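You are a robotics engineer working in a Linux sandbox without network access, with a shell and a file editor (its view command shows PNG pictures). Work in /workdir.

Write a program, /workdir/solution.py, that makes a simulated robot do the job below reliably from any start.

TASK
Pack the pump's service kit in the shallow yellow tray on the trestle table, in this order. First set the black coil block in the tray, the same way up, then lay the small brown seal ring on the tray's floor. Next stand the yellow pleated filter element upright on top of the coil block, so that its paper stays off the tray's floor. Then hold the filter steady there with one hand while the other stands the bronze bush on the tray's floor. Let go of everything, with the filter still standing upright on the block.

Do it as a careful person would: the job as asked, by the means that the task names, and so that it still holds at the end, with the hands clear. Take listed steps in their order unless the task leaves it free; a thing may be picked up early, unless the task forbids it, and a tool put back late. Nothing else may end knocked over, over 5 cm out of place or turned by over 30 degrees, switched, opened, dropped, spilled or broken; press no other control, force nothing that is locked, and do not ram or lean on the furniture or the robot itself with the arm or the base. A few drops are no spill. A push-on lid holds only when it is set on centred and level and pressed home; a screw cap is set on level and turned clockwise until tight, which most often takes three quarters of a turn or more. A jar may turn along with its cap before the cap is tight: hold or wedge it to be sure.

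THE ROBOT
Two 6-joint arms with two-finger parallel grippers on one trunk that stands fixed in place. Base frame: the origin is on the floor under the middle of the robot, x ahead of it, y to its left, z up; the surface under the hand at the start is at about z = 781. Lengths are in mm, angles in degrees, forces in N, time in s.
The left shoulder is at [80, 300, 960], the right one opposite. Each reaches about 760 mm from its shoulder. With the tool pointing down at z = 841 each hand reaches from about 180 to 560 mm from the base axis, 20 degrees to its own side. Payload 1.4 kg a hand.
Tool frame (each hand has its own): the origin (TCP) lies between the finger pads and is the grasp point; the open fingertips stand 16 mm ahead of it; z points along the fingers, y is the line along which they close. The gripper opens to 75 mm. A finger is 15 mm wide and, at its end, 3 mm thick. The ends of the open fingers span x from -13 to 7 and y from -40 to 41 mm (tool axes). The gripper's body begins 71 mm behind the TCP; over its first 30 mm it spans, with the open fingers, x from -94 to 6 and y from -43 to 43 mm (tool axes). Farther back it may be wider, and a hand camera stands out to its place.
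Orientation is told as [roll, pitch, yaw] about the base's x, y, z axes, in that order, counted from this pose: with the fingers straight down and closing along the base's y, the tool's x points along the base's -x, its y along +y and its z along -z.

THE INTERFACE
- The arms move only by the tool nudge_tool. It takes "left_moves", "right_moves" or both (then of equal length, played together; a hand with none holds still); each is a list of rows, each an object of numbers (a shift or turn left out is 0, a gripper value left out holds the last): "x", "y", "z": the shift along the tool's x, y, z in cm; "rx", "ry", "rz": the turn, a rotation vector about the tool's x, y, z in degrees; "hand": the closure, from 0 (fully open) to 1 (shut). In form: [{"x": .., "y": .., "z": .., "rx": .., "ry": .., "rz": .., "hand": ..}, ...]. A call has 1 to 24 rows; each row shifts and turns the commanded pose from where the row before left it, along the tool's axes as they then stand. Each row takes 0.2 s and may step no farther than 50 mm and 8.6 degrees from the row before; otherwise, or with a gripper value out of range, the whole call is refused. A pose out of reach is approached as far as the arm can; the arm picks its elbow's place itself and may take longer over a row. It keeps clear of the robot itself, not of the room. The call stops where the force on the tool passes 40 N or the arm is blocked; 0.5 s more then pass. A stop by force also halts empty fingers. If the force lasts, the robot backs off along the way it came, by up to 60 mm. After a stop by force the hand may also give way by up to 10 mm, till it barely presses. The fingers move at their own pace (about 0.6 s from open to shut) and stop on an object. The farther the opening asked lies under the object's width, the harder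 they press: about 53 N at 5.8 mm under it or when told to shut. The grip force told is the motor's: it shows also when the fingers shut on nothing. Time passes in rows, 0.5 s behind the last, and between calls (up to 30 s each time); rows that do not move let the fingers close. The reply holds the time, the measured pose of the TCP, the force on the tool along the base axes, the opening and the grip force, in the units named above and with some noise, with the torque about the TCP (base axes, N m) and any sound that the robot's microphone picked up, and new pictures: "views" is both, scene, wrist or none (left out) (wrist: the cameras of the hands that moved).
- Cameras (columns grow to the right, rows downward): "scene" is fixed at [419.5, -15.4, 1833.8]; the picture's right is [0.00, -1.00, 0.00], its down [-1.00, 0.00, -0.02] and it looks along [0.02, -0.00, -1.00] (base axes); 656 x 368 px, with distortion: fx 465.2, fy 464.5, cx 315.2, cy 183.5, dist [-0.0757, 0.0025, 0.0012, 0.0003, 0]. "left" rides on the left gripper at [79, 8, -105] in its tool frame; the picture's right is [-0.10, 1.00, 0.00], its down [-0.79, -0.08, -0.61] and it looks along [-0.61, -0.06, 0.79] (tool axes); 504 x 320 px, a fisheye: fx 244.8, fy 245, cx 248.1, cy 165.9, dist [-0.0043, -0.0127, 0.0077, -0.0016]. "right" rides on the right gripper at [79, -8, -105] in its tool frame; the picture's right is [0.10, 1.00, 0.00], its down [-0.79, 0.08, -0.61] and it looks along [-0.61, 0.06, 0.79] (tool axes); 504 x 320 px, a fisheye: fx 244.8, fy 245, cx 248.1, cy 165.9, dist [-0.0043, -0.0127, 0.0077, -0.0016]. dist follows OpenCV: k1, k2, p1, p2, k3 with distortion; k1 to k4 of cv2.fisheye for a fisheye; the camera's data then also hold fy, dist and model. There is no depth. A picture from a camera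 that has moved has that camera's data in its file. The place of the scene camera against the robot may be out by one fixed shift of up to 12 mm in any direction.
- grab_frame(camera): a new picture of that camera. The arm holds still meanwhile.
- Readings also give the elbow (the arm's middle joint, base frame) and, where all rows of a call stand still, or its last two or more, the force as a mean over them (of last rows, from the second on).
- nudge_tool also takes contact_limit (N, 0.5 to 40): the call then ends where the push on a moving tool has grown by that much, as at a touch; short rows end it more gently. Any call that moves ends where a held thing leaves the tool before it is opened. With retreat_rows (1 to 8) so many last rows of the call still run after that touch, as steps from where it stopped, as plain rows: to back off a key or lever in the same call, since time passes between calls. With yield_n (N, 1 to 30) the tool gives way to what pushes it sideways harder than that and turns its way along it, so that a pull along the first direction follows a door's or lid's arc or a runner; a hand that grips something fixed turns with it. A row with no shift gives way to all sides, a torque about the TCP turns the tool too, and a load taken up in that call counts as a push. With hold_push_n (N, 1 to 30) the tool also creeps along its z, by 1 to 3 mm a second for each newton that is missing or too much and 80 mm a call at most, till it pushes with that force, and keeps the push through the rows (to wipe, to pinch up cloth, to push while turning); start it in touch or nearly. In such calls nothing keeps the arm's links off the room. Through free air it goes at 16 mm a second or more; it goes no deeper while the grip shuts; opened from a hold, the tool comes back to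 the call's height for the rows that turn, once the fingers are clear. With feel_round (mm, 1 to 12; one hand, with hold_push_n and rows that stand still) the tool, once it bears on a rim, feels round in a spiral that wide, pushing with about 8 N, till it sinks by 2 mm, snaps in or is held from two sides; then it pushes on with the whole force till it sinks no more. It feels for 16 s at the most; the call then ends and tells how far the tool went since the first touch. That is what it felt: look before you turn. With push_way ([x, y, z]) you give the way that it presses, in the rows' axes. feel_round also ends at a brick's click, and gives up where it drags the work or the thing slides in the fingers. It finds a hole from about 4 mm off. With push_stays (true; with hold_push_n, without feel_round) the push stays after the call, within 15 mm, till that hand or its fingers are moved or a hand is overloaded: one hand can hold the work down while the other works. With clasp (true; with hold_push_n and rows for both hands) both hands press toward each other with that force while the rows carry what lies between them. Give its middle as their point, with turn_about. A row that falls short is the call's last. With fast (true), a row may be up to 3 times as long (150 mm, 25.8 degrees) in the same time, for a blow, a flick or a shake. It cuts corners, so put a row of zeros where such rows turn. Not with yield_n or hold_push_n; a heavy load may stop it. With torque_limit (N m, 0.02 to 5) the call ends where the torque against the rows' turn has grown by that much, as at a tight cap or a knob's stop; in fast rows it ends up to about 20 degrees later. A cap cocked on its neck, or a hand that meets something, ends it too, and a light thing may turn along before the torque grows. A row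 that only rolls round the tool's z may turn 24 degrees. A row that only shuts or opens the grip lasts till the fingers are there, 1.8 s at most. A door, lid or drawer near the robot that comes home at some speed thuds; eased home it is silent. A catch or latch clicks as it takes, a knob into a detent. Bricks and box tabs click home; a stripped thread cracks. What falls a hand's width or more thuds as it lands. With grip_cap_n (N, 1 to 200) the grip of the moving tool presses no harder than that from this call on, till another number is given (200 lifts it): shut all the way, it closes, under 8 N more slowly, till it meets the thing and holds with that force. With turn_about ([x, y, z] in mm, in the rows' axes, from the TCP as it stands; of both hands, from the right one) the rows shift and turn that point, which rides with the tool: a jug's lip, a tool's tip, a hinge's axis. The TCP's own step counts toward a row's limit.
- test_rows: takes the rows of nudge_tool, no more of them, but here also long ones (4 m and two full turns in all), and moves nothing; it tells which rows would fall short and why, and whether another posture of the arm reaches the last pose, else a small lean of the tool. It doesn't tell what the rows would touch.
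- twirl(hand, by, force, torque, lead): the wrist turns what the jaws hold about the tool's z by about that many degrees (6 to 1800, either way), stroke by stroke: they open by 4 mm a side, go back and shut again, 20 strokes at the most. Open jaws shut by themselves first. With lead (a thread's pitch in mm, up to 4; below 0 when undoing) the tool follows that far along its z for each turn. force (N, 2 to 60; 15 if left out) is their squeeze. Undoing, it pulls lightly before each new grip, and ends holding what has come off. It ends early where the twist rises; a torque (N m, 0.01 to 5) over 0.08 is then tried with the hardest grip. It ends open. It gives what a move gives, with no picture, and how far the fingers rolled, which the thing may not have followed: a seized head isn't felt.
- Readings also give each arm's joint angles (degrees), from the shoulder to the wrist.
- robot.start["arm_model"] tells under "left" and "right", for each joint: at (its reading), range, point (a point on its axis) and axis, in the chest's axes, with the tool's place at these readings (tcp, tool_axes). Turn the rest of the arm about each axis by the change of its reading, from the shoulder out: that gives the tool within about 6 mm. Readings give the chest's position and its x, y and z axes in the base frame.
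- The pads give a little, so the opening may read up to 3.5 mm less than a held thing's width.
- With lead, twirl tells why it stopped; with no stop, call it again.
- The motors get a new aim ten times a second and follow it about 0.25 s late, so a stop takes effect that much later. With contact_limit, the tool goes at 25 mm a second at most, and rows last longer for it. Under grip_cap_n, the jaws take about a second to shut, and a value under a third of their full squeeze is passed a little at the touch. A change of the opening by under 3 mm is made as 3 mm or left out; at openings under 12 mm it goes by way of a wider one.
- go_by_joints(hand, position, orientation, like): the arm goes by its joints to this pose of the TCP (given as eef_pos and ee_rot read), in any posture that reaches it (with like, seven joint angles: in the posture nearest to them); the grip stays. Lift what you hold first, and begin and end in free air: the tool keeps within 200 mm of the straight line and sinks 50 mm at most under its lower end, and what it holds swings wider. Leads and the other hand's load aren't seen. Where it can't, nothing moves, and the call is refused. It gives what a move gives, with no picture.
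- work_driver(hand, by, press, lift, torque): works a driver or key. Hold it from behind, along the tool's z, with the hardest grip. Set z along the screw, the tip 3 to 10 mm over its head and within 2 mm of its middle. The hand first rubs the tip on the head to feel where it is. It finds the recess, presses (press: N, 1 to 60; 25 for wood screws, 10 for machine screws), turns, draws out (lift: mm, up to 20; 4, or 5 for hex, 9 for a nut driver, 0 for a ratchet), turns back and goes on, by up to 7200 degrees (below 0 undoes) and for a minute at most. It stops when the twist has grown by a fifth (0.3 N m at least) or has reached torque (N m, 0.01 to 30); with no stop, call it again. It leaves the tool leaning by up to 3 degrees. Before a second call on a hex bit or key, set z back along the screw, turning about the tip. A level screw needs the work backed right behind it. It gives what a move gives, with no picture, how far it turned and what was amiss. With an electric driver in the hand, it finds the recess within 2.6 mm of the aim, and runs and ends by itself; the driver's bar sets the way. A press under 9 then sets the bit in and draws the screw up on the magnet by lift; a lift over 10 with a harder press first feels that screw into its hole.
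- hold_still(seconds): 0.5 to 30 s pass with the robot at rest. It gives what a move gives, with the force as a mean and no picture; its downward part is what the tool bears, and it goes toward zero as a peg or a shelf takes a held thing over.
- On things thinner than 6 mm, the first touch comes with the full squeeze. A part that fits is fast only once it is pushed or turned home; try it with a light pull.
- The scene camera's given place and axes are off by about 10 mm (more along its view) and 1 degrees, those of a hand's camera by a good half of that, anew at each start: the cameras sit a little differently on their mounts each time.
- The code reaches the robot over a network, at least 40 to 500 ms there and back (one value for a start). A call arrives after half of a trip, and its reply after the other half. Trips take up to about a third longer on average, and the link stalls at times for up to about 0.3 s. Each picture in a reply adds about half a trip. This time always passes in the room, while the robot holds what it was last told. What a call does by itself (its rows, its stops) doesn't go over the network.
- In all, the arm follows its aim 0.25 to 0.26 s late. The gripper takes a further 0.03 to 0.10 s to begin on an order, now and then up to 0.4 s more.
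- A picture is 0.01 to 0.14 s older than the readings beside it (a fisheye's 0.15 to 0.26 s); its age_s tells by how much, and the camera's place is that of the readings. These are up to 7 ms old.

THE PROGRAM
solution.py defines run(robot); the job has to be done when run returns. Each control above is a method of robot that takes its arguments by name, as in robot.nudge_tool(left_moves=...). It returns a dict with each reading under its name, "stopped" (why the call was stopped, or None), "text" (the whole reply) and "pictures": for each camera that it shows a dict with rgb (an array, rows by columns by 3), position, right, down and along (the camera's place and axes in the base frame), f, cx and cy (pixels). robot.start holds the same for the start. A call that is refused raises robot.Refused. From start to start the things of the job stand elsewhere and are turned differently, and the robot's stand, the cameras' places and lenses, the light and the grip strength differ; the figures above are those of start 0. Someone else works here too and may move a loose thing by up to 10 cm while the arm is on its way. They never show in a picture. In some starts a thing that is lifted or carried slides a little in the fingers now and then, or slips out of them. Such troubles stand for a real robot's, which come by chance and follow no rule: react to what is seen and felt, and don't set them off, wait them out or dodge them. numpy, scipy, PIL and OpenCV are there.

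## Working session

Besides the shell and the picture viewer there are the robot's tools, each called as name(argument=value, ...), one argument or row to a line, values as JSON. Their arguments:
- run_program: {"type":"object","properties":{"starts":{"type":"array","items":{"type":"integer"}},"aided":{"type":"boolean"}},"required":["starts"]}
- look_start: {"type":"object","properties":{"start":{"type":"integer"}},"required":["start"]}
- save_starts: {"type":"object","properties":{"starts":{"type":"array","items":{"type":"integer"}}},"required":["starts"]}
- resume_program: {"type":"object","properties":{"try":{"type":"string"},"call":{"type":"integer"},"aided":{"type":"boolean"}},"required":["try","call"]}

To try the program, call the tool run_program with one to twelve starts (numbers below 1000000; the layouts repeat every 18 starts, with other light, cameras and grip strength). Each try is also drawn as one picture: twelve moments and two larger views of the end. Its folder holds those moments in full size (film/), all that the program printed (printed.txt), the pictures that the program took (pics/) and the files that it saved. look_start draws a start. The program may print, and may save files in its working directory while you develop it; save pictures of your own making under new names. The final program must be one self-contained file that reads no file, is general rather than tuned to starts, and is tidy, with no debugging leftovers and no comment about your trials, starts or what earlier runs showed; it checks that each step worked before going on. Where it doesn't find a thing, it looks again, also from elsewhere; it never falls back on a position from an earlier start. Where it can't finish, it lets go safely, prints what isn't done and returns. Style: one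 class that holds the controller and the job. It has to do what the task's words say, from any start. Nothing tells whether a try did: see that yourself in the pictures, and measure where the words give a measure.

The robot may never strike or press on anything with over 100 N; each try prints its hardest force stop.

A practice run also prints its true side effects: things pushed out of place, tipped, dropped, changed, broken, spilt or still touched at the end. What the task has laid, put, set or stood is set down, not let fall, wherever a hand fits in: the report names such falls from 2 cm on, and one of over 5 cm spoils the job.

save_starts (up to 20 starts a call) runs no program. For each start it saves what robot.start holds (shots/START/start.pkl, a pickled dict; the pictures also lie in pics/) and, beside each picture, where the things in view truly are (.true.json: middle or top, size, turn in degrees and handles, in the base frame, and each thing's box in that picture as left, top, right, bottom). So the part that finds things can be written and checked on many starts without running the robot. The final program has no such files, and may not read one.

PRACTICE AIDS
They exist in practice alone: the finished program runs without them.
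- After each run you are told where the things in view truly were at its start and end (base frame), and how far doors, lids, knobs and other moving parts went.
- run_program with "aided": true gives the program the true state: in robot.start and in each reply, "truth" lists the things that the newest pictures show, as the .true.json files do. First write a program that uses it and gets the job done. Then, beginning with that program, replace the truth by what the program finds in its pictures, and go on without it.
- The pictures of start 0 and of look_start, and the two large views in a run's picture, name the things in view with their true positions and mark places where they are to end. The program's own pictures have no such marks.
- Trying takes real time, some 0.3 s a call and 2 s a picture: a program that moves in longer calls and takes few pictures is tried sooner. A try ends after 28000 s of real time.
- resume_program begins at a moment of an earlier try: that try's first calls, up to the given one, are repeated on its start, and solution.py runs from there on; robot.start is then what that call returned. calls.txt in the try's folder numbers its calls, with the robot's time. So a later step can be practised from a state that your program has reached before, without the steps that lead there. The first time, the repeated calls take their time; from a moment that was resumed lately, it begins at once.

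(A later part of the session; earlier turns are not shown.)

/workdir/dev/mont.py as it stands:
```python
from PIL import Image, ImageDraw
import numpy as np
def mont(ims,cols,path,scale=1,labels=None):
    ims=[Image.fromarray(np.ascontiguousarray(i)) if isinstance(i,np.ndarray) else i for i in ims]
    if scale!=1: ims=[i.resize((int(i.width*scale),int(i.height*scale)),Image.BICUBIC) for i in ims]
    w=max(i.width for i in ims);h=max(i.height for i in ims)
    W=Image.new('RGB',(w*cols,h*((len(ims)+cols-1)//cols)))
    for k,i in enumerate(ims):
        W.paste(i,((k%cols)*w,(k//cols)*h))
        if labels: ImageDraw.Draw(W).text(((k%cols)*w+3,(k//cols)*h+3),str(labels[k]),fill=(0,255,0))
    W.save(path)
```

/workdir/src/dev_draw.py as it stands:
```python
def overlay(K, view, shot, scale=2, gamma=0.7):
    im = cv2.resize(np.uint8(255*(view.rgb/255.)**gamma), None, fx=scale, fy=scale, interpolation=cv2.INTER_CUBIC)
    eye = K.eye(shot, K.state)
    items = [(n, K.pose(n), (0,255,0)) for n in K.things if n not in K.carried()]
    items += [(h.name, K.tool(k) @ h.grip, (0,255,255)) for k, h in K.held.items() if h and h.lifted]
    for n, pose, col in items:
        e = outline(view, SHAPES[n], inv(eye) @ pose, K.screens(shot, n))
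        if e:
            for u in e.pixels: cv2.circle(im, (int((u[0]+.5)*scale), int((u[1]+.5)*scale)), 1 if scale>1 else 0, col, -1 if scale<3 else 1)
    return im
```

```bash
cd /workdir/src; cat a_geometry.py
```

```text
"""Packs the pump's service kit into the yellow tray.

The parts are found by fitting their outlines to the pictures. Every fit also
refines a model of where the cameras and hands truly are, so the arms are
steered by what is seen rather than by their motor readings alone.
Lengths are in mm, poses are 4x4 matrices, twists are [shift, rotation vector].
"""
from contextlib import suppress
from copy import copy
from functools import lru_cache
from itertools import product
from types import SimpleNamespace as Record

import cv2
import numpy as np
from numpy.linalg import inv, norm
from scipy.spatial import ConvexHull
from scipy.spatial.transform import Rotation

TRAY, BLOCK, RING, FILTER, BUSH = 'tray', 'coil block', 'seal ring', 'filter element', 'bush'
TABLE = 781.0                      # height of the table top
TRAY_FLOOR = 4.0                   # height of the tray's floor over the table
TRAY_INSIDE = np.array([146.0, 96.0])
WORK_AREA = (200, 860), (-380, 440)

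SIDE = {'left': 1, 'right': -1}
OTHER = {'left': 'right', 'right': 'left'}
JOINT_RANGE = np.array([[-130, -75, 30, -80, -80, -112], [130, 110, 162, 80, 80, 112]])
SAG = np.array([0.07, 0.1, 0.35])  # unread give of shoulder, elbow and wrist, degrees per N m
SOFTNESS = np.array([0.7, 0.85, 0.7, 5.7, 5.7, 5.7])      # how far a motor trails its aim, degrees per N m
FRICTION = np.array([0.15, 0.7, 0.3, 0.25, 0.25, 0.15])   # how far it trails while it turns, degrees

# Where each camera's errors lie in the state vector, and how large they may be.
# An arm has joint offsets, give, a twist of its base and a twist of its camera's mount.
SLOTS = {'scene': np.arange(6), 'left': np.arange(6, 27), 'right': np.arange(27, 48)}
SCENE_DOUBT = [10, 10, 15, 0.018, 0.018, 0.018]
ARM_DOUBT = [0.6, 0.8, 0.8, 3, 2, 2.5, 0.06, 0.1, 0.2, 10, 4, 6, 0.012, 0.015, 0.006,
             3.5, 3.5, 6, 0.006, 0.006, 0.006]
PLAY = [0.12, 0.15, 0.2, 0.3, 0.3, 0.3]                   # joint errors that change from place to place


# ---------------------------------------------------------------- geometry

def shift(x=0.0, y=0.0, z=0.0):
    pose = np.eye(4)
    pose[:3, 3] = x, y, z
    return pose


def turn(axis, degrees):
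    """A turn about the x, y or z axis."""
    i, j = {'x': (1, 2), 'y': (2, 0), 'z': (0, 1)}[axis]
    c, s = np.cos(np.radians(degrees)), np.sin(np.radians(degrees))
    pose = np.eye(4)
    pose[i, i], pose[i, j], pose[j, i], pose[j, j] = c, -s, s, c
    return pose


def frame(rotation, place):
    """A pose from a nearly orthogonal matrix and a place."""
    pose = shift(*place)
    pose[:3, :3] = Rotation.from_matrix(rotation).as_matrix()
    return pose


def twist(vector):
    """The pose that a twist leads to."""
    pose = shift(*vector[:3])
    pose[:3, :3] = cv2.Rodrigues(np.array(vector[3:], float))[0]
    return pose


def between(start, end):
    """The twist that leads from one pose to another, in the axes of the first."""
    step = inv(start) @ end
    return np.r_[step[:3, 3], Rotation.from_matrix(step[:3, :3]).as_rotvec()]


def distance(start, end):
    """How far apart two poses are, a degree counting as 1.5 mm."""
    return norm(between(start, end) * [1, 1, 1, 86, 86, 86])


def apply(pose, points):
    """Points carried by one pose or by each of many."""
    return points @ np.swapaxes(pose[..., :3, :3], -1, -2) + pose[..., None, :3, 3]


def yaw_of(pose):
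    """The heading of a pose whose y axis is about level."""
    return np.degrees(np.arctan2(-pose[0, 1], pose[1, 1]))


def apart(first, second):
    """The level distance between poses."""
    return norm(first[..., :2, 3] - second[..., :2, 3], axis=-1)


def circle(radius, z, count=40, x=0.0):
    angle = np.arange(count) * 2 * np.pi / count
    return np.stack([x + radius * np.cos(angle), radius * np.sin(angle), np.full(count, z)], 1)


def drum(radius, bottom, top, count=40, x=0.0):
    return np.vstack([circle(radius, bottom, count, x), circle(radius, top, count, x)])


def box(xs, ys, zs):
    return np.array(list(product(xs, ys, zs)), float)


def slab(half_x, half_y, bottom, top):
    return box((-half_x, half_x), (-half_y, half_y), (bottom, top))


def pieces(start, end, step):
    """Cuts a line into pieces: rows of middle and direction."""
    count = max(1, round(norm(end - start) / step))
    return [np.r_[start + (end - start) * (i + 0.5) / count, (end - start) / count] for i in range(count)]


def solid(parts, step, marks=(), sharp=True, berth=0, **extra):
    """A body of convex parts, with points along its edges and along marks on its top."""
    hulls, edges = [], []
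    for corners in parts:
        hull = ConvexHull(corners)
        hulls.append(np.unique(hull.equations.round(5), axis=0))
        for face, j in product(range(len(hull.simplices)), range(3)):
            other = hull.neighbors[face, j]
            first, second = hull.equations[[face, other], :3]
            if other > face and first @ second < 0.9999:
                ends = corners[np.delete(hull.simplices[face], j)]
                crease = sharp and first @ second < 0.9
                edges += [np.r_[piece, first, second, crease] for piece in pieces(*ends, step)]
    for mark in marks:
        for ends in zip(mark, np.roll(mark, 1, 0)):
            edges += [np.r_[piece, 0, 0, 1, 0, 0, 1, True] for piece in pieces(*ends, step)]
    edges, corners = np.array(edges), np.vstack(parts)
    middle = (corners.min(0) + corners.max(0)) / 2
    return Record(hulls=hulls, points=edges[:, :3], tangents=edges[:, 3:6], faces=(edges[:, 6:9], edges[:, 9:12]),
                  crease=edges[:, 12] > 0, corners=corners, middle=middle, berth=berth,
                  radius=norm(corners - middle, axis=1).max(), **extra)


def hidden(body, points, eye, margin):
    """Which points the body, grown by the margin, hides from the eye (all in the body's axes)."""
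    covered = np.zeros(len(points), bool)
    for planes in body.hulls:
        near = points @ planes[:, :3].T + planes[:, 3] - margin
        far = planes[:, :3] @ eye + planes[:, 3] - margin
        crossing = near / np.where(np.abs(near - far) < 1e-9, 1e-9, near - far)
        enter = np.where(near > 0, np.where(far > 0, 2, crossing), 0).max(1)
        leave = np.where(far > 0, np.where(near > 0, -1, crossing), 1).min(1)
        covered |= enter < leave
    return covered


def clearance(points, obstacles, enough=40.0):
    """For each set of points, its least distance from the obstacles (pairs of body and pose)."""
    room = np.full(points.shape[:-1], enough)
    for body, pose in obstacles:
        local = apply(inv(pose), points)
        near = (np.abs(local - body.middle) < np.ptp(body.corners, axis=0) / 2 + enough + body.berth).all(-1)
        local = local[near]
        gaps = [(local @ planes[:, :3].T + planes[:, 3]).max(1) for planes in body.hulls]
        room[near] = np.minimum(room[near], np.min(gaps, 0) - body.berth)
    return room.min(-1)


# ---------------------------------------------------------------- the parts

# skin: points that show a part's colour; hue: its range from red (0) to yellow (1), or None for black;
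# width: across the grip; give: how much less the opening may read; squeeze: the grip's force;
# pinches: how high over its foot it is gripped and how far ahead of the TCP, best first, the others
# for longer reach; relay_cost: the planner's price for setting it down on the way.
SHAPES = {
    TRAY: solid([slab(149.8, 99.8, 0, 44), np.vstack([slab(153, 103, 41.5, 45.8), slab(154.6, 104.6, 42.7, 44.6)])],
                8, sharp=False, skin=slab(150, 100, 45.9, 46), hue=(0.45, 2), round=False),
    BLOCK: solid([np.vstack([slab(57, 22, 0, 65), slab(65, 22, 8, 57), slab(57, 30, 8, 57)])], 4,
                 [circle(4, 66.5, 10, x) for x in (-40, 40)],
                 skin=box((-52, -22, 0, 22, 52), (-14, 14), (65.2,)), hue=None, round=False,
                 width=60, give=6, pinches=[(39, 0)], squeeze=200, mass=1.1, relay_cost=2),
    RING: solid([drum(25.7, 0.3, 9.7)], 4, [circle(18, 9.7, 30)],
                skin=circle(22, 10, 16), hue=(-1, 0.42), round=True,
                width=51, give=25, pinches=[(7, 11)], squeeze=10, mass=0.01, relay_cost=1),
    FILTER: solid([drum(31, 0.5, 2.5), drum(30, 1, 119), drum(31, 118, 120)], 5, [circle(11.8, 120, 20)],
                  skin=np.vstack([drum(30.3, 40, 85, 12), circle(5, 120.2, 4)]), hue=(0.48, 2), round=True,
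                  width=60, give=9, pinches=[(80, 0), (100, 5)], squeeze=20, mass=0.13, relay_cost=3),
    BUSH: solid([drum(22, 0.5, 3.5), drum(17.9, 1, 34)], 3, [circle(11.6, 34, 30)],
                skin=np.vstack([circle(18.3, 20, 12), circle(15, 34.2, 12)]), hue=(0.48, 2), round=True,
                width=36, give=5, pinches=[(20, 6), (27, 10), (31, 13)], squeeze=35, mass=0.18, relay_cost=2),
}
# What must not be touched: the tray is hollow here.
BODIES = {**SHAPES, TRAY: solid([box((146 * s, 154 * s), (-104, 104), (0, 45.3)) for s in (-1, 1)]
                                + [box((-154, 154), (96 * s, 104 * s), (0, 45.3)) for s in (-1, 1)], 50),
          RING: solid([drum(25.7, -5, 9.7)], 8)}
TABLE_TOP = solid([slab(1500, 1500, -200, 0)], 5000)


def aligned(name, pose, like):
    """The same placing of a symmetric part, spun about its axis to be most like another pose."""
    r = pose[:3, :3].T @ like[:3, :3]
    spin = np.degrees(np.arctan2(r[1, 0] - r[0, 1], r[0, 0] + r[1, 1]))
    return pose @ turn('z', spin if SHAPES[name].round else 180 * round(spin / 180))


# ---------------------------------------------------------------- the robot

UPPER_ARM = solid([slab(45, 50, -40, 300)], 50, berth=12)
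FOREARM = solid([box((-95, 30), (-50, 50), (-40, 70)), box((-95, -25), (-36, 36), (70, 280))], 50, berth=12)
WRIST = solid([box((-98, 32), (-32, 32), (-34, 34)), box((-62, 35), (-36, 36), (-110, -20))], 30, berth=12)


def shoulder(hand):
    return shift(60, 300 * SIDE[hand], 960)


def mount(hand):
    """The nominal pose of a hand's camera in its tool frame."""
    s = SIDE[hand]
    axes = [[-0.098 * s, 0.995, 0], [-0.787, -0.078 * s, -0.612], [-0.609, -0.0595 * s, 0.791]]
    return frame(np.transpose(axes), (79.2, 7.9 * s, -104.9))


@lru_cache(maxsize=None)
def gripper(hand, opening, whole=True):
    """A hand in its tool frame: whole, or only what its own camera sees."""
    parts = []
    for s in (-1, 1):
        tip, knee, root, heel = (box((far, near), (s * opening / 2, s * (opening / 2 + thick)), (z,))
                                 for z, far, near, thick in
                                 ((16, -6, 6.5, 2.6), (-14, -26, 8, 6.3), (-52, -62, 8, 22), (-72, -72, 8, 22)))
        parts += [np.vstack([tip, knee]), np.vstack([knee, root, heel])]
    rack = SIDE[hand] * (opening / 2 + np.array([-35, 22]))
    parts += [box((-5, 9), rack, (-74, -66)), box((-94, 7), (-50, 50), (-101, -68))]
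    if whole:
        camera = np.array([83, 8 * SIDE[hand], -110])
        parts += [drum(42, -170, -101, 8, -44), box((-100, -80), -rack, (-78, -62)),
                  box((0, 80), camera[1] + np.array([-8, 8]), (-125, -105)), slab(14, 16, -14, 14) + camera]
    return solid(parts, 16, berth=12)


def finger_edges(opening):
    """The finger edges that stand out in a hand's own picture."""
    lines = [[(6.25, 2.6, 14.4), (8.1, 6.3, -14.6), (8.1, 21.9, -52)],
             [(6.25, 2.6, 14.4), (6.25, 0, 14.4), (-5.8, 0, 14.4), (-25.7, 0, -13), (-40.8, 1.1, -29)]]
    edges = []
    for s, line in product((-1, 1), lines):
        corners = (np.array(line) + (0, opening / 2, 0)) * (1, s, 1)
        for ends in zip(corners, corners[1:]):
            edges += pieces(*ends, 3)
    edges = np.array(edges)
    faces = np.tile([1.0, 0, -1], (len(edges), 1))
    return Record(hulls=[], points=edges[:, :3], tangents=edges[:, 3:], faces=(faces, faces),
                  crease=np.ones(len(edges), bool), middle=np.zeros(3), radius=50, skin=np.zeros((0, 3)))


def links(hand, joints):
    """The poses of upper arm, forearm, wrist and tool at these joint angles."""
    upper = shoulder(hand) @ turn('z', joints[0]) @ shift(20) @ turn('y', joints[1])
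    fore = upper @ shift(z=264) @ turn('y', joints[2])
    wrist = fore @ shift(-60, 0, 245) @ turn('y', joints[3])
    return upper, fore, wrist, wrist @ shift(z=74) @ turn('x', joints[4]) @ turn('z', joints[5]) @ shift(44, 0, 166.2)


def joints_for(hand, tools):
    """The joint angles for one tool pose or many; out of reach the elbow is stretched past its range."""
    x, y, z = np.moveaxis((inv(shoulder(hand)) @ tools @ shift(-44, 0, -166.2))[..., :3, 3], -1, 0)
    swing = np.arctan2(y, x)
    c, s = np.cos(swing)[..., None], np.sin(swing)[..., None]
    ahead, aside = c * tools[..., 0, :] + s * tools[..., 1, :], c * tools[..., 1, :] - s * tools[..., 0, :]
    pitch = np.arctan2(ahead[..., 2], tools[..., 2, 2]) % (2 * np.pi)
    out, up = np.hypot(x, y) - 20 - 74 * np.sin(pitch), z - 74 * np.cos(pitch)
    fore = np.hypot(245, 60)
    bend = np.arccos(np.clip((out ** 2 + up ** 2 - 264 ** 2 - fore ** 2) / (2 * 264 * fore), -1, 1))
    lean = np.arctan2(out, up) - np.arctan2(fore * np.sin(bend), 264 + fore * np.cos(bend))
    elbow = bend + np.arctan2(60, 245)
    return np.degrees(np.stack([swing, lean, elbow, pitch - lean - elbow, np.arcsin(np.clip(-aside[..., 2], -1, 1)),
                                np.arctan2(aside[..., 0], aside[..., 1])], -1))


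def wrist_poses(hand, tools):
    """Where the wrist's housing is at these tool poses."""
    joints = joints_for(hand, tools).reshape(-1, 6)
    poses = (tools @ shift(-44, 0, -166.2)).reshape(-1, 4, 4)
    poses[:, :3, :3] = Rotation.from_euler('ZY', np.c_[joints[:, 0], joints[:, 1:4].sum(1)], degrees=True).as_matrix()
    return poses.reshape(tools.shape)


def hand_points(hand, opening, tools):
    """Points along the edges of hand and wrist at these tool poses."""
    wrist = apply(wrist_poses(hand, tools), WRIST.points)
    return np.concatenate([apply(tools, gripper(hand, opening).points), wrist], -2)


def arm_bodies(hand, opening, tool):
    """The bodies and poses of an arm whose tool is at this pose."""
    return list(zip((UPPER_ARM, FOREARM, WRIST, gripper(hand, opening)), links(hand, joints_for(hand, tool))))


def weight_torques(hand, joints, load):
    """What the weight of the arm and of a load (kg) asks of shoulder, elbow and wrist, in N m."""
    upper, fore, wrist, tool = links(hand, joints)
    points = np.array([upper[:3, 3], fore[:3, 3], wrist[:3, 3], (tool @ shift(-44, 0, -130))[:3, 3], tool[:3, 3]])
    out = points @ turn('z', joints[0])[:3, 0]
    centres, masses = np.array([out[:2].mean(), out[1:3].mean(), out[3], out[4]]), np.array([1, 1, 1.2, load])
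    return np.array([masses[i:] @ (centres[i:] - out[i]) for i in range(3)]) * 9.81e-3


def droop(hand, joints, load):
    """How far each joint must be aimed past its angle to bear a load (kg) at the TCP."""
    heights = np.array([links(hand, joints + step)[-1][2, 3] for step in np.vstack([np.zeros(6), np.eye(6)])])
    return SOFTNESS * load * 9.81e-3 * np.degrees(heights[1:] - heights[0])


def tool_pose(place, heading, tilt):
    """Fingers down, then tilted forward along the heading, closing along a level line."""
    return shift(*place) @ turn('z', heading) @ turn('y', 180 - tilt)


def to_polar(hand, tool):
    """A tool pose as reach, bearing, height, heading off the bearing and tilt, seen from the shoulder."""
    x, y = tool[:2, 3] - shoulder(hand)[:2, 3]
    bearing, heading = np.degrees(np.arctan2(y, x)), yaw_of(tool)
    tilt = np.degrees(np.arctan2(tool[:3, 2] @ turn('z', heading)[:3, 0], -tool[2, 2]))
    return np.array([np.hypot(x, y), bearing, tool[2, 3], (heading - bearing + 180) % 360 - 180, tilt])


def from_polar(hand, polar):
    reach, bearing, height, heading, tilt = polar
    x, y = (shoulder(hand) @ turn('z', bearing) @ shift(reach))[:2, 3]
    return tool_pose((x, y, height), bearing + heading, tilt)


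def polar_line(hand, start, end):
    """Tool poses in small steps between two polar ones."""
    whole = between(from_polar(hand, start), from_polar(hand, end))
    count = int(max(norm(whole[:3]) / 22, np.degrees(norm(whole[3:])) / 5, abs(end[3] - start[3]) / 5)) + 2
    return np.array([from_polar(hand, polar) for polar in np.linspace(start, end, count)])
```

```bash
cd /workdir/src; cat b_vision.py; cat tp.sh t_plan.py brief.sh build.sh; ls ../runs
```

```text
# ---------------------------------------------------------------- pictures

def project(view, points):
    """Camera coordinates to pixels."""
    x, y, z = np.moveaxis(points, -1, 0)
    k = view.dist
    if view.model == 'fisheye':
        off_axis = np.hypot(x, y) + 1e-6
        angle = np.arctan2(off_axis, z)
        square = angle * angle
        scale = angle * (1 + square * (k[0] + square * (k[1] + square * (k[2] + square * k[3])))) / off_axis
        u, v = x * scale, y * scale
    else:
        x, y = x / z, y / z
        square = x * x + y * y
        scale = 1 + square * (k[0] + square * (k[1] + square * k[4]))
        u = x * scale + 2 * k[2] * x * y + k[3] * (square + 2 * x * x)
        v = y * scale + 2 * k[3] * x * y + k[2] * (square + 2 * y * y)
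    return np.stack([view.f * u + view.cx, view.fy * v + view.cy], -1)


def sample(image, pixels):
    """The image's channels at a table of pixels."""
    table = np.ascontiguousarray(pixels, np.float32).reshape(-1, pixels.shape[-2], 2)
    values = [cv2.remap(image, table[i:i + 30000], None, cv2.INTER_LINEAR) for i in range(0, len(table), 30000)]
    return np.concatenate(values).reshape(pixels.shape[:-1] + (-1,))


def warmth(colours):
    """How far colours lean from blue to red, whatever their brightness."""
    return (colours[..., 0] - colours[..., 2]) / (colours[..., 0] + colours[..., 2] + 20)


def colour_match(shape, colours):
    """A factor for a fit's score: 1 if these are the shape's colours, less if not."""
    warm = np.clip((warmth(colours) - 0.03) / 0.1, 0, 1).mean()
    if shape.hue is None:
        return min(1, 1.4 - warm)
    red, green, blue = colours.mean(0)
    hue = (green - blue) / max(red - blue, 1)
    return min(1, 0.4 + warm) * max(0.55, 1 - 3 * abs(hue - np.clip(hue, *shape.hue)))


def read_picture(camera, picture):
    """A picture with its colour cast removed, its gradients and its edge directions (as doubled angles)."""
    view = Record(camera=camera, **picture)
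    view.dist = [float(k) for k in view.dist]
    colours = cv2.GaussianBlur(view.rgb.astype(np.float32), (0, 0), 0.6)
    greys = colours[(np.abs(warmth(colours)) < 0.2) & (colours[..., 1] > 25)]
    view.colours = colours / np.median(greys / greys.mean(1, keepdims=True), 0) if len(greys) else colours
    view.light = cv2.GaussianBlur(np.sqrt(view.rgb.astype(np.float32) * 128 + 200), (0, 0), 0.8)
    view.gx, view.gy = (cv2.Sobel(view.light, cv2.CV_32F, i, 1 - i) / 8 for i in (1, 0))
    xx, yy, xy = (view.gx ** 2).sum(2), (view.gy ** 2).sum(2), (view.gx * view.gy).sum(2)
    grain = max(4.0, 2 * float(np.median(xx + yy)))
    view.field = cv2.GaussianBlur(np.dstack([xx - yy, 2 * xy]) / (xx + yy + grain)[..., None], (0, 0), 0.6)
    return view


def in_sight(view, pose, points, screens):
    """Which points of a body at this pose in the camera lie in the picture and behind no screen."""
    points = apply(pose, points)
    pixels = project(view, points)
    seen = (points[:, 2] > 10) & (pixels > 3).all(1) & (pixels < np.array(view.rgb.shape[1::-1]) - 4).all(1)
    if view.model == 'fisheye':
        seen &= norm(pixels - (view.cx, view.cy), axis=1) < 245
    for body, place in screens:
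        back = inv(place)
        seen[seen] = ~hidden(body, apply(back, points[seen]), back[:3, 3], 1.5)
    return seen


def outline(view, shape, pose, screens):
    """The edge points of a shape that should show in the picture, or None if they are too few."""
    eye = inv(pose)[:3, 3]
    first, second = (((eye - shape.points) * face).sum(1) > 0 for face in shape.faces)
    chosen = np.flatnonzero((first != second) | (first & second & shape.crease))
    chosen = chosen[~hidden(shape, shape.points[chosen], eye, -0.15)]
    seen = in_sight(view, pose, shape.points[chosen], screens)
    if seen.sum() < 12:
        return None
    points = shape.points[chosen[seen]]
    pixels = project(view, apply(pose, points))
    along = project(view, apply(pose, points + shape.tangents[chosen[seen]])) - pixels
    length = norm(along, axis=1) + 1e-9
    normals = along[:, ::-1] * (-1, 1) / length[:, None]
    slope = np.stack([((project(view, apply(pose, points + 0.01 * axis)) - pixels) * normals).sum(1) / 0.01
                      for axis in np.eye(3)], 1)
    return Record(points=points, pixels=pixels, normals=normals, weights=np.minimum(length / 3, 1),
                  share=seen.mean(), slope=np.hstack([slope, np.cross(points, slope)]))


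def agreement(view, edge, pixels):
    """How well the picture's edges run along an outline drawn at these pixels: 0 by chance, 1 at best."""
    x, y = edge.normals.T
    doubled = np.stack([x * x - y * y, 2 * x * y], 1) * edge.weights[:, None]
    return np.tensordot(sample(view.field, pixels), doubled.astype(np.float32), 2) / (edge.weights.sum() + 5)


def scan(view, shape, pose, spread, screens):
    """Tries a grid of poses within the spread (a root of a twist's covariance): best score and pose."""
    edge = outline(view, shape, pose, screens)
    if edge is None:
        return 0, pose
    weights = np.sqrt(edge.weights / edge.weights.sum())[:, None]
    _, sizes, axes = np.linalg.svd(edge.slope @ spread * weights, full_matrices=False)
    counts = (2.4 * sizes[:3]).astype(int)
    if np.prod(2 * counts + 1) > 80000:
        return 0, pose
    grid = np.stack(np.meshgrid(*(np.arange(-n, n + 1) * 1.3 / (size + 1e-9) for n, size in zip(counts, sizes))), -1)
    grid = grid[norm(grid, axis=-1) < 3.3]
    twists = axes[:3] @ spread.T
    motions = np.stack([(t[:3] + np.cross(t[3:], edge.points)) @ pose[:3, :3].T for t in twists])
    points = np.tensordot(grid.astype(np.float32), motions.astype(np.float32), 1)
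    points += apply(pose, edge.points)
    scores = agreement(view, edge, project(view, points)) - 0.004 * (grid ** 2).sum(1)
    return scores.max(), pose @ twist(grid[scores.argmax()] @ twists)


def nearest_edges(view, edge, reach):
    """For each outline point: how far off, across the outline, the picture's edge lies, and how sure that is."""
    offsets = np.arange(-reach - 1, reach + 1.01, 0.5)
    normals = edge.normals[:, None]
    pixels = edge.pixels[:, None] + offsets[:, None] * normals
    strength = norm(sample(view.gx, pixels) * normals[..., :1] + sample(view.gy, pixels) * normals[..., 1:], axis=-1)
    before, peak, after = strength[:, :-2], strength[:, 1:-1], strength[:, 2:]
    merit = np.where((peak >= before) & (peak > after), np.sqrt(peak) * np.exp(-0.85 * (offsets[1:-1] / reach) ** 2), 0)
    best = np.arange(len(merit)), merit.argmax(1)
    before, peak, after = before[best], peak[best], after[best]
    fraction = np.clip(0.25 * (before - after) / np.minimum(before - 2 * peak + after, -1e-6), -0.5, 0.5)
    return offsets[1:-1][best[1]] + fraction, (merit[best] > 0) * np.clip((peak - 1.5) / 4, 0, 1)


def match(view, shape, guess, spread, screens):
    """Fits a shape to the picture near a guessed pose. Returns None where it is out of sight."""
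    score, pose = scan(view, shape, guess, spread, screens)
    if score <= 0:
        return None
    prior = inv(spread @ spread.T)
    for reach in (4, 3, 2, 2):
        edge = outline(view, shape, pose, screens)
        if edge is None:
            return None
        gaps, trust = nearest_edges(view, edge, reach)
        step, back = np.zeros(6), -between(guess, pose)
        for _ in range(4):
            weights = trust * edge.weights / (1 + ((gaps - edge.slope @ step) * 4 / reach) ** 2) ** 2
            information = edge.slope.T @ (edge.slope * weights[:, None])
            pull = edge.slope.T @ (weights * gaps)
            step = np.linalg.solve(information + prior, pull + prior @ back)
        pose = pose @ twist(step)
    score = float(agreement(view, edge, project(view, apply(pose, edge.points))))
    skin = shape.skin[~hidden(shape, shape.skin, inv(pose)[:3, 3], 0)]
    skin = skin[in_sight(view, pose, skin, screens)]
    if len(skin):
        score *= colour_match(shape, sample(view.colours, project(view, apply(pose, skin))))
    # A blurred or slightly wrong outline errs as a whole, most of all in its distance.
    eye = inv(pose)[:3, 3]
    blur = 0.3 * norm(eye) / view.f + 0.003 * shape.radius
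    doubt = np.diag([0.4 ** 2 + blur ** 2] * 3 + [0.003 ** 2 + (blur / shape.radius) ** 2] * 3)
    doubt[:3, :3] += np.outer(eye, eye) * (blur / shape.radius) ** 2
    covariance = inv(information + np.diag([1e-4] * 3 + [0.1] * 3))
    return Record(pose=pose, score=score, share=edge.share, evidence=score * (1 + edge.share) / 2,
                  offset=covariance @ (pull - information @ step), covariance=2 * covariance + doubt)


def plan_view(view, eye, image, height):
    """An image seen from above on a level plane, over the work area, 2 mm to the pixel."""
    xs, ys = (np.arange(low - 150, high + 150, 2.0) for low, high in WORK_AREA)
    grid = np.stack(np.meshgrid(xs, ys, [height]), -1)[:, :, 0]
    points = apply(inv(eye), grid)
    return sample(image, project(view, points))[..., 0] * (points[..., 2] > 20), grid


def tray_guesses(view, eye):
    """Poses for the tray, from large yellow patches."""
    warm, grid = plan_view(view, eye, warmth(view.colours), TABLE + 40)
    patches = cv2.morphologyEx((warm > 0.25).astype(np.uint8), cv2.MORPH_OPEN, np.ones((3, 3), np.uint8))
    guesses = []
    for contour in cv2.findContours(patches, cv2.RETR_EXTERNAL, cv2.CHAIN_APPROX_SIMPLE)[0]:
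        (column, row), (long, short), angle = cv2.minAreaRect(contour)
        if long < short:
            long, short, angle = short, long, angle + 90
        if 110 < long < 230 and 70 < short < 170:
            x, y = grid[0, 0, :2] + (2 * column, 2 * row)
            guesses.append(shift(x, y, TABLE) @ turn('z', angle))
    return guesses


def block_guesses(view, eye):
    """Poses for the coil block, from pairs of bright spots as far apart as its studs."""
    light, grid = plan_view(view, eye, view.light.min(2), TABLE + 68)
    spots = cv2.GaussianBlur(light - cv2.morphologyEx(light, cv2.MORPH_OPEN, np.ones((9, 9), np.uint8)), (0, 0), 1.2)
    around = cv2.dilate(spots, 1 - cv2.circle(np.zeros((15, 15), np.uint8), (7, 7), 5, 1, -1))
    peaks = (spots == cv2.dilate(spots, np.ones((7, 7), np.uint8))) & (spots > 1.5 * around + 4)
    studs = grid[peaks][np.argsort((around - spots)[peaks])[:60], :2]
    return [shift(*(a + b) / 2, TABLE) @ turn('z', np.degrees(np.arctan2(*(a - b)[::-1])))
            for i, a in enumerate(studs) for b in studs[:i] if abs(norm(a - b) - 80) < 7]


export OMP_NUM_THREADS=1
a=(); b=(); i=0; for n in "$@"; do if ((i%2)); then b+=($n); else a+=($n); fi; ((i++)); done
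python t_plan.py ${a[@]} > /tmp/a.txt 2>&1 & python t_plan.py ${b[@]} > /tmp/b.txt 2>&1; wait; cat /tmp/a.txt /tmp/b.txt
import sys,pickle,json,time
exec(open('a_geometry.py').read()+open('b_vision.py').read()+open('c_job.py').read())
np.set_printoptions(precision=0,suppress=True,linewidth=200)
NAMES={'kit tray':TRAY,'coil block':BLOCK,'small shaft seal':RING,'filter element':FILTER,'large bronze bush':BUSH}
class Fake:
    class Refused(Exception): pass
    def __init__(s,start):
        s.start={k:v for k,v in start.items() if k!='pictures'}; s.r=dict(s.start); s.t=0; s.calls=0; s.cmd={}
    def nudge_tool(s,left_moves=None,right_moves=None,**kw):
        h='left' if left_moves else 'right'; T=s.cmd.setdefault(h,K.motor_pose(h)); s.calls+=1; q=K.joints(h)
        for row in left_moves or right_moves:
            v=[row.get(k,0) for k in('x','y','z','rx','ry','rz')]; assert norm(v[:3])<=5 and norm(v[3:])<=8.6
            T=T@twist(np.r_[np.array(v[:3])*10,np.radians(v[3:])]); s.t+=.2
            a=joints_for(h,T); a=a-droop(h,q,K.load(h)); a=a if K.load(h) or s.r[h+'_opening']!=60 or cur!=BLOCK or not K.held[h] else q; q=np.clip(q,a-FRICTION*1.1,a+FRICTION*1.1)
            if 'hand' in row: s.r[h+'_opening']=SHAPES[cur].width if row['hand']==1 else 75*(1-row['hand'])
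        s.cmd[h]=T; T=links(h,q)[-1]; s.r[h+'_eef_pos']=T[:3,3]; s.r[h+'_ee_rot']=Rotation.from_matrix(T[:3,:3]@np.diag([-1,1,-1])).as_euler('xyz',degrees=True); s.r['stopped']=None; s.t+=.5
        return s.r
def layout(i):
    if i<18: src=i
    else: src=i%18
    tr={NAMES[t['name']]:shift(*t['centre'][:2],TABLE)@turn('z',t['yaw']) for t in json.load(open(f'../shots/{src}/pics/000_scene.true.json'))['things'] if t['name'] in NAMES}
    if i==1003: tr=layout(3)[1]; tr[BUSH]=shift(15,-3)@tr[BUSH]; src=3
    elif i>=18:
        rng=np.random.default_rng(i); n=list(SHAPES)[rng.integers(5)]
        while 1:
            a=rng.uniform(0,7); d=rng.uniform(40,100); T=shift(d*np.cos(a),d*np.sin(a))@tr[n]
            if clearance(apply(T,SHAPES[n].points),[(SHAPES[m],tr[m]) for m in tr if m!=n])>10 and T[0,3]>290: tr[n]=T; print('moved',n,T[:2,3],end=' '); break
    return pickle.load(open(f'../shots/{src}/start.pkl','rb')),tr
for i in map(int,sys.argv[1:]):
    s,tr=layout(i); F=Fake(s); K=KitPacker(F); t0=time.time(); looks=[0]
    def look(cam,*w):
        looks[0]+=1
        for n in tr:
            if n not in K.things: K.locate(n,tr[n],1)
            K.things[n].seen=True
        return set(tr)
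    K.look=look; g=K.grasp; lg=K.let_go
    def grasp(hand,name,grip,pose=None):
        global cur; cur=name; g(hand,name,grip,pose); p=to_polar(hand,K.tool(hand)); print('%s:%s r%d h%d t%d'%(hand[0].upper(),name[:4],p[0],p[3],round(p[4])),end='')
    def let_go(hand):
        n=K.held[hand].name; p=to_polar(hand,K.tool(hand)); T=K.tool(hand)@K.held[hand].grip; q=(inv(K.pose(TRAY))@T)[:2,3]*np.sign(K.pose(TRAY)[0,0])
        print(' > r%d h%d %s'%(p[0],p[3],q if K.lies_over(TRAY,T,TRAY_INSIDE) else 'RELAY'),end=' | '); lg(hand)
    K.grasp=grasp; K.let_go=let_go
    import builtins; n=[0]
    def print(*a,**k):
        builtins.print(*a,**k)
        if str(a[0]).startswith('Trying'):
            n[0]+=1
            if n[0]>2: raise StopIteration
    print(i,end=' ')
    try: K.run()
    except StopIteration: pass
    pass; print('[%.0fs]'%(time.time()-t0),end=' ',flush=True)
grep -E "^(PLAN|PRINT|GRASP|Traceback|  gripped|  down)|STOP|REFUSED|in hand|out of reach" $1/out.txt | cut -c1-190
cd /workdir/src
python - "$1" <<'P'
import sys
files=['a_geometry.py','b_vision.py','c_job.py']+([] if sys.argv[1]=='final' else ['dev_draw.py','dev_wrap.py'])
open('../solution.py','w').write('\n\n\n'.join(open(f).read().strip('\n') for f in files)+'\n')
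P
002_start0
002_start7
003_start13
003_start15
003_start2
003_start9
004_start13
004_start15
004_start2
004_start9
005_start7
006_start0
006_start2
006_start4
006_start7
007_start18
007_start19
007_start21
007_start23
007_start24
007_start26
007_start27
007_start28
007_start29
007_start30
007_start32
007_start34
008_start38
008_start39
008_start40
008_start43
008_start47
008_start49
008_start51
008_start53
008_start54
008_start56
008_start60
008_start62
009_start101
009_start102
009_start103
009_start104
009_start105
009_start106
009_start107
009_start108
009_start109
009_start110
009_start111
009_start112
```

```bash
cd /workdir/runs; ls 009_start111 009_start112; cat 009_start111/printed.txt; echo ----; cat 009_start112/printed.txt; echo ---; sed -n 40,110p 009_start111/calls.txt | cut -c1-220; cat /tmp/m.py
```

```text
009_start111:
calls.txt
film
film.png
pics
printed.txt
solution.py

009_start112:
calls.txt
film
film.png
pics
printed.txt
solution.py
Trying again: the filter element has left the fingers.
The kit is packed.
----
Trying again: the fingers did not close on the seal ring.
The kit is packed.
---
40 120.8 s grab_frame
41 123.5 s nudge_tool
42 123.7 s grab_frame
43 124.4 s grab_frame
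44 127.1 s nudge_tool
45 127.3 s grab_frame
46 129.7 s nudge_tool
47 131.2 s nudge_tool
48 133.5 s nudge_tool
49 135.0 s nudge_tool
50 136.5 s nudge_tool
51 139.4 s nudge_tool
52 140.9 s nudge_tool
53 143.4 s nudge_tool
54 143.6 s grab_frame
55 147.0 s nudge_tool
56 152.5 s nudge_tool
57 154.4 s nudge_tool
58 154.6 s grab_frame
59 170.9 s nudge_tool
60 174.8 s nudge_tool
61 175.0 s grab_frame
62 179.0 s nudge_tool
63 179.2 s grab_frame
64 182.9 s nudge_tool
65 183.1 s grab_frame
66 186.8 s nudge_tool
67 187.0 s grab_frame
68 191.7 s nudge_tool
69 194.0 s nudge_tool
70 194.2 s grab_frame
71 196.7 s nudge_tool
72 201.3 s nudge_tool
73 202.8 s nudge_tool
74 203.0 s grab_frame
75 204.4 s grab_frame
76 207.3 s nudge_tool
77 207.5 s grab_frame
78 211.2 s nudge_tool
79 212.5 s nudge_tool
80 213.8 s nudge_tool
81 215.3 s nudge_tool
82 216.8 s nudge_tool
83 219.3 s nudge_tool
84 219.4 s grab_frame
85 224.0 s nudge_tool
86 228.9 s nudge_tool
87 229.1 s grab_frame
88 235.5 s nudge_tool
89 241.0 s nudge_tool
90 241.9 s nudge_tool
91 242.1 s grab_frame
92 246.5 s nudge_tool
93 246.7 s grab_frame
94 250.8 s nudge_tool
95 251.0 s grab_frame
96 254.8 s nudge_tool
97 255.0 s grab_frame
98 260.1 s nudge_tool
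99 262.4 s nudge_tool
100 262.6 s grab_frame
101 266.2 s nudge_tool
102 271.7 s nudge_tool
103 272.6 s nudge_tool
104 272.8 s grab_frame
105 275.7 s nudge_tool
106 275.9 s grab_frame
107 278.7 s nudge_tool
108 280.2 s nudge_tool
109 280.4 s grab_frame
110 283.8 s nudge_tool
import sys,glob
sys.path.insert(0,'/workdir/dev')
from mont import *
d=sys.argv[1]; ims=[]; labs=[]
for n in sys.argv[2:]:
    f=glob.glob(f'/workdir/runs/{d}/pics/{int(n):03d}_*.png')[0]; im=Image.open(f).convert('RGB'); im=Image.fromarray(np.uint8(255*(np.array(im)/255)**.75))
    if 'scene' in f: im=im.crop((76,24,580,344))
    ims.append(im); labs.append(f.split('/')[-1])
mont(ims,3,'/tmp/m.png',1,labs)
```

```bash
cd /workdir/src; sed -n 470,490p c_job.py; cat dev_wrap.py; cat t_off.py
```

```text
        return min(75, SHAPES[name].width + 16)

    def holds(self, hand, name, pose, grips, obstacles, slack=0):
        """For each grip: the least cost of having the hand on a part at this pose, and the pose spun to suit."""
        spins = (0, 180)
        if SHAPES[name].round and pose[2, 2] > 0.9:
            spins = np.arange(-90, 91, 15) + to_polar(hand, pose)[1] - yaw_of(pose)
        spun = np.array([pose @ turn('z', spin) for spin in spins])
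        tools = spun @ inv(grips)[:, None]
        ways = np.stack([tools, tools @ shift(z=-STANDOFF / 2), tools @ shift(z=-STANDOFF),
                         shift(z=HOVER) @ tools, shift(z=55) @ tools], 2)
        margins = self.margins(hand, ways)
        margins[:, :, -1] += 6
        margins = margins.min(2)
        opening = self.clear_opening(name)
        behind_fingers = gripper(hand, opening).corners[gripper(hand, opening).corners[:, 2] < -60]
        room = apply(tools, behind_fingers)[..., 2].min(-1) - TABLE - TRAY_FLOOR / 2
        possible = (margins.min(-1) > -2 * slack) & (room > 3 - slack)
        if possible.any():
            points = hand_points(hand, opening, ways[possible])
            room[possible] = np.minimum(room[possible], clearance(points, obstacles).min(-1))


# ================= DEV WRAPPER =================
import pickle, time, traceback, builtins
NAMES={'kit tray':TRAY,'coil block':BLOCK,'small shaft seal':RING,'filter element':FILTER,'large bronze bush':BUSH}
OUT=[None]; SAVE=[True]
def say(*a):
    builtins.print(*a,file=OUT[0],flush=True)
def print(*a):
    builtins.print(*a); say('PRINT',*a)
np.set_printoptions(precision=1,suppress=True,linewidth=200)
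def pack(r):
    r=dict(r)
    if r.get('pictures'): r['pictures']={c:{**p,'rgb':cv2.imencode('.png',p['rgb'])[1]} for c,p in r['pictures'].items()}
    return r
class Tap:
    def __init__(s,robot):
        s.robot=robot; s.start=robot.start; s.Refused=robot.Refused; s.log=[('start',{},pack(robot.start))]; s.truth={}; s.n=0; s.note(robot.start)
    def note(s,r):
        s.last=r
        for t in r.get('truth') or []:
            if t['name'] in NAMES:
                n=NAMES[t['name']]
                if n in s.truth and norm(np.array(t['centre'])-s.truth[n]['centre'])>6: say('      TRUTH moved',n,s.truth[n]['centre'],'->',t['centre'],'tilt',t.get('tilt'))
                s.truth[n]=t
    def __getattr__(s,name):
        def call(**kw):
            s.n+=1
            if s.n>560: raise ValueError('dev cap on calls')
            try: r=getattr(s.robot,name)(**kw)
            except s.Refused as e:
                s.log.append((name,kw,str(e))); say('   REFUSED',name,e); raise
            s.log.append((name,kw,pack(r))); s.note(r)
            if name=='nudge_tool':
                h='left' if 'left_moves' in kw else 'right'; rows=kw[h+'_moves']
                say('    #%d t%.0f %s %d rows'%(s.n,r['time'],h[0],len(rows)),np.array(r[h+'_eef_pos']),'F',np.array(r.get(h+'_mean force',r[h+'_force'])),'op',r[h+'_opening'],r[h+'_finger_force'],{k:v for k,v in kw.items() if 'moves' not in k} or '','STOP '+str(r['stopped']) if r['stopped'] else '',
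                    *[l for l in r['text'].split('\n') if not l.startswith(('left_','right_','time','chest','stopped')) and 'joints allow' not in l])
            return r
        return call
class Dev(KitPacker):
    def err(s,n,T):
        t=s.robot.truth.get(n)
        if not t: return ''
        c=apply(T,SHAPES[n].middle[None])[0]
        return 'err%s'%(c-t['centre'])+('' if SHAPES[n].round else ' yaw%.1f'%((yaw_of(T)-t['yaw']+90)%180-90))+(' TILT %s'%t['tilt'] if t.get('tilt') else '')
    def record(s,shot,thing,fit):
        n=[k for k,v in s.things.items() if v is thing]; s.scores.append('%s %.2f'%(n[0][:4] if n else 'fing',fit.score)); super().record(shot,thing,fit)
    def look_at_hand(s,view,shot):
        held=s.held[shot.camera]; g=held.grip.copy() if held else None
        super().look_at_hand(view,shot)
        if held and held.lifted:
            d=between(g,held.grip); say('      in hand: change',d[:3],np.degrees(d[3:]),s.err(held.name,s.tool(shot.camera)@held.grip),'tilt %.1f'%np.degrees(np.arccos((s.tool(shot.camera)@held.grip)[2,2])))
    def screens(s,shot,name):
        s.shot=shot; return super().screens(shot,name)
    def look(s,camera,*wanted):
        s.scores=[]; t0=time.process_time(); old={n:t for n,t in s.things.items()}
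        seen=super().look(camera,*wanted)
        say('    #%d look %s want %s: %s  (%.1fs)'%(s.robot.n,camera,[w[:4] for w in wanted],', '.join(s.scores),time.process_time()-t0))
        for n in s.things:
            if n in seen and (n in wanted or old.get(n) is not s.things[n]): say('       ',n,s.pose(n)[:3,3],'NEW' if old.get(n) is not s.things[n] else '',s.err(n,s.pose(n)))
        if SAVE[0]:
            view=Record(camera=camera,**s.robot.last['pictures'][camera])
            cv2.imwrite('v%03d_%s.jpg'%(s.robot.n,camera),overlay(s,view,s.shot)[...,::-1])
        return seen
    def grasp(s,hand,name,*a,**k):
        say('GRASP',hand,name); super().grasp(hand,name,*a,**k); say('  gripped at',to_polar(hand,s.tool(hand)),'TCP in part',inv(s.held[hand].grip)[:3,3])
    def set_down(s,hand,*a,**k):
        say('SET DOWN',hand); super().set_down(hand,*a,**k); T=s.tool(hand)@s.held[hand].grip; say('  down at',to_polar(hand,s.tool(hand)),'part',T[:3,3],'in tray',(inv(s.pose(TRAY))@T)[:3,3])
    def move(s,hand,path,*a,**k):
        super().move(hand,path,*a,**k); T=s.tool(hand); say('         miss',T[:3,3]-path[-1][:3,3],np.degrees(between(path[-1],T)[3:]))
    def let_go(s,hand):
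        say('LET GO',hand); super().let_go(hand)
    def plan(s,name,*a):
        t0=time.process_time(); leg=super().plan(name,*a); say('PLAN',name,a,leg.hand,'relay' if leg.relay is not None else '','(%.1fs)'%(time.process_time()-t0)); return leg
def run(robot):
    OUT[0]=open('out.txt','w'); tap=Tap(robot)
    try: Dev(tap).run()
    except Exception:
        say(traceback.format_exc()); builtins.print(traceback.format_exc())
    finally: pickle.dump(tap.log,open('log.pkl','wb'))
import sys,pickle,json,glob,time
exec(open('a_geometry.py').read()+open('b_vision.py').read()+open('c_job.py').read()+open('dev_draw.py').read())
np.set_printoptions(precision=1,suppress=True,linewidth=200)
class Off:
    """feeds saved pictures of a run"""
    class Refused(Exception): pass
    def __init__(s,run):
        s.run=run; s.start={}
        for h in SIDE: s.start.update(s.reading(h,from_polar(h,PARKED[h])))
    def reading(s,h,T,op=75): return {h+'_eef_pos':T[:3,3],h+'_ee_rot':Rotation.from_matrix(T[:3,:3]@np.diag([-1,1,-1])).as_euler('xyz',degrees=True),h+'_opening':op}
    def load(s,n,op=75):
        f=glob.glob(f'../runs/{s.run}/pics/{n:03d}_*.png')[0]; cam=f.split('_')[-1][:-4]; j=json.load(open(f[:-4]+'.json'))
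        s.r={**s.start,'pictures':{cam:{**j,'rgb':cv2.imread(f)[...,::-1].copy()}}}
        if cam!='scene': s.r.update(s.reading(cam,frame(np.transpose([j['right'],j['down'],j['along']]),j['position'])@inv(mount(cam)),op))
        return cam
    def grab_frame(s,camera): return s.r
class Loud(KitPacker):
    def expect(s,view,shot,name):
        f=super().expect(view,shot,name); s.last[name]=f; s.view,s.shot=view,shot; return f
    def record(s,shot,thing,fit):
        s.rec[([k for k,v in s.things.items() if v is thing]+['fing'])[0]]=fit; super().record(shot,thing,fit)
    def see(s,n,*wanted,op=75,quiet=False):
        cam=s.robot.load(n,op); s.last={}; s.rec={}; old=dict(s.things); seen=s.look(cam,*wanted)
        if not quiet: print(n,cam,' | '.join('%s exp %s%s'%(k[:4],'%.2f/%.1f%s'%(s.last[k].score,s.last[k].share,'' if s.last[k].in_place else ' OFF') if s.last.get(k) else '-',' NEW %.2f %s'%(s.rec[k].score,s.pose(k)[:3,3]) if old.get(k) is not s.things[k] else '' if k in seen else ' unseen') for k in s.things),flush=True)
        return seen
```

```bash
cd /workdir/runs; ls 009_start111/pics | grep png | tr '\n' ' '; echo; ls 009_start112/pics | grep png | tr '\n' ' '; python /tmp/m.py 009_start111 $(ls 009_start111/pics | grep png | awk -F_ '$1+0>=40 && $1+0<=80 {print $1+0}' | head -12)
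```

```text
000_left.png 000_right.png 000_scene.png 007_scene.png 010_left.png 012_left.png 015_left.png 022_right.png 026_right.png 029_right.png 034_scene.png 037_left.png 039_left.png 042_left.png 045_left.png 049_left.png 053_left.png 056_scene.png 057_left.png 059_left.png 070_left.png 075_scene.png 079_left.png 081_left.png 084_left.png 086_left.png 090_left.png 094_scene.png 095_left.png 097_left.png 105_left.png 109_scene.png 114_right.png 116_right.png 118_right.png 121_right.png 124_right.png 129_right.png 131_scene.png 134_right.png 138_right.png 147_right.png 152_scene.png 155_left.png 157_left.png 161_left.png 163_left.png 166_left.png 171_left.png 174_scene.png 176_left.png 178_left.png 180_left.png 183_left.png 186_left.png 190_scene.png 191_left.png 194_left.png 200_left.png 206_scene.png 212_right.png 214_right.png 216_right.png 222_left.png 224_left.png 226_left.png 228_left.png 232_left.png 236_left.png 238_scene.png 241_left.png 243_left.png 250_left.png 258_right.png 262_scene.png 
000_left.png 000_right.png 000_scene.png 007_scene.png 011_left.png 013_left.png 017_left.png 024_right.png 026_right.png 029_right.png 034_scene.png 038_right.png 040_right.png 043_right.png 046_right.png 050_right.png 054_right.png 057_scene.png 058_right.png 060_right.png 069_right.png 073_scene.png 077_left.png 079_left.png 081_left.png 088_left.png 098_scene.png 102_left.png 104_left.png 106_left.png 109_left.png 112_left.png 116_left.png 118_scene.png 120_left.png 126_left.png 136_left.png 140_scene.png 143_left.png 145_left.png 149_left.png 151_left.png 154_left.png 158_scene.png 159_left.png 162_left.png 170_left.png 175_scene.png 180_right.png 182_right.png 185_right.png 191_left.png 193_left.png 195_left.png 197_left.png 201_left.png 204_left.png 206_scene.png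 207_left.png 209_left.png 215_left.png 222_right.png 226_scene.png 
```

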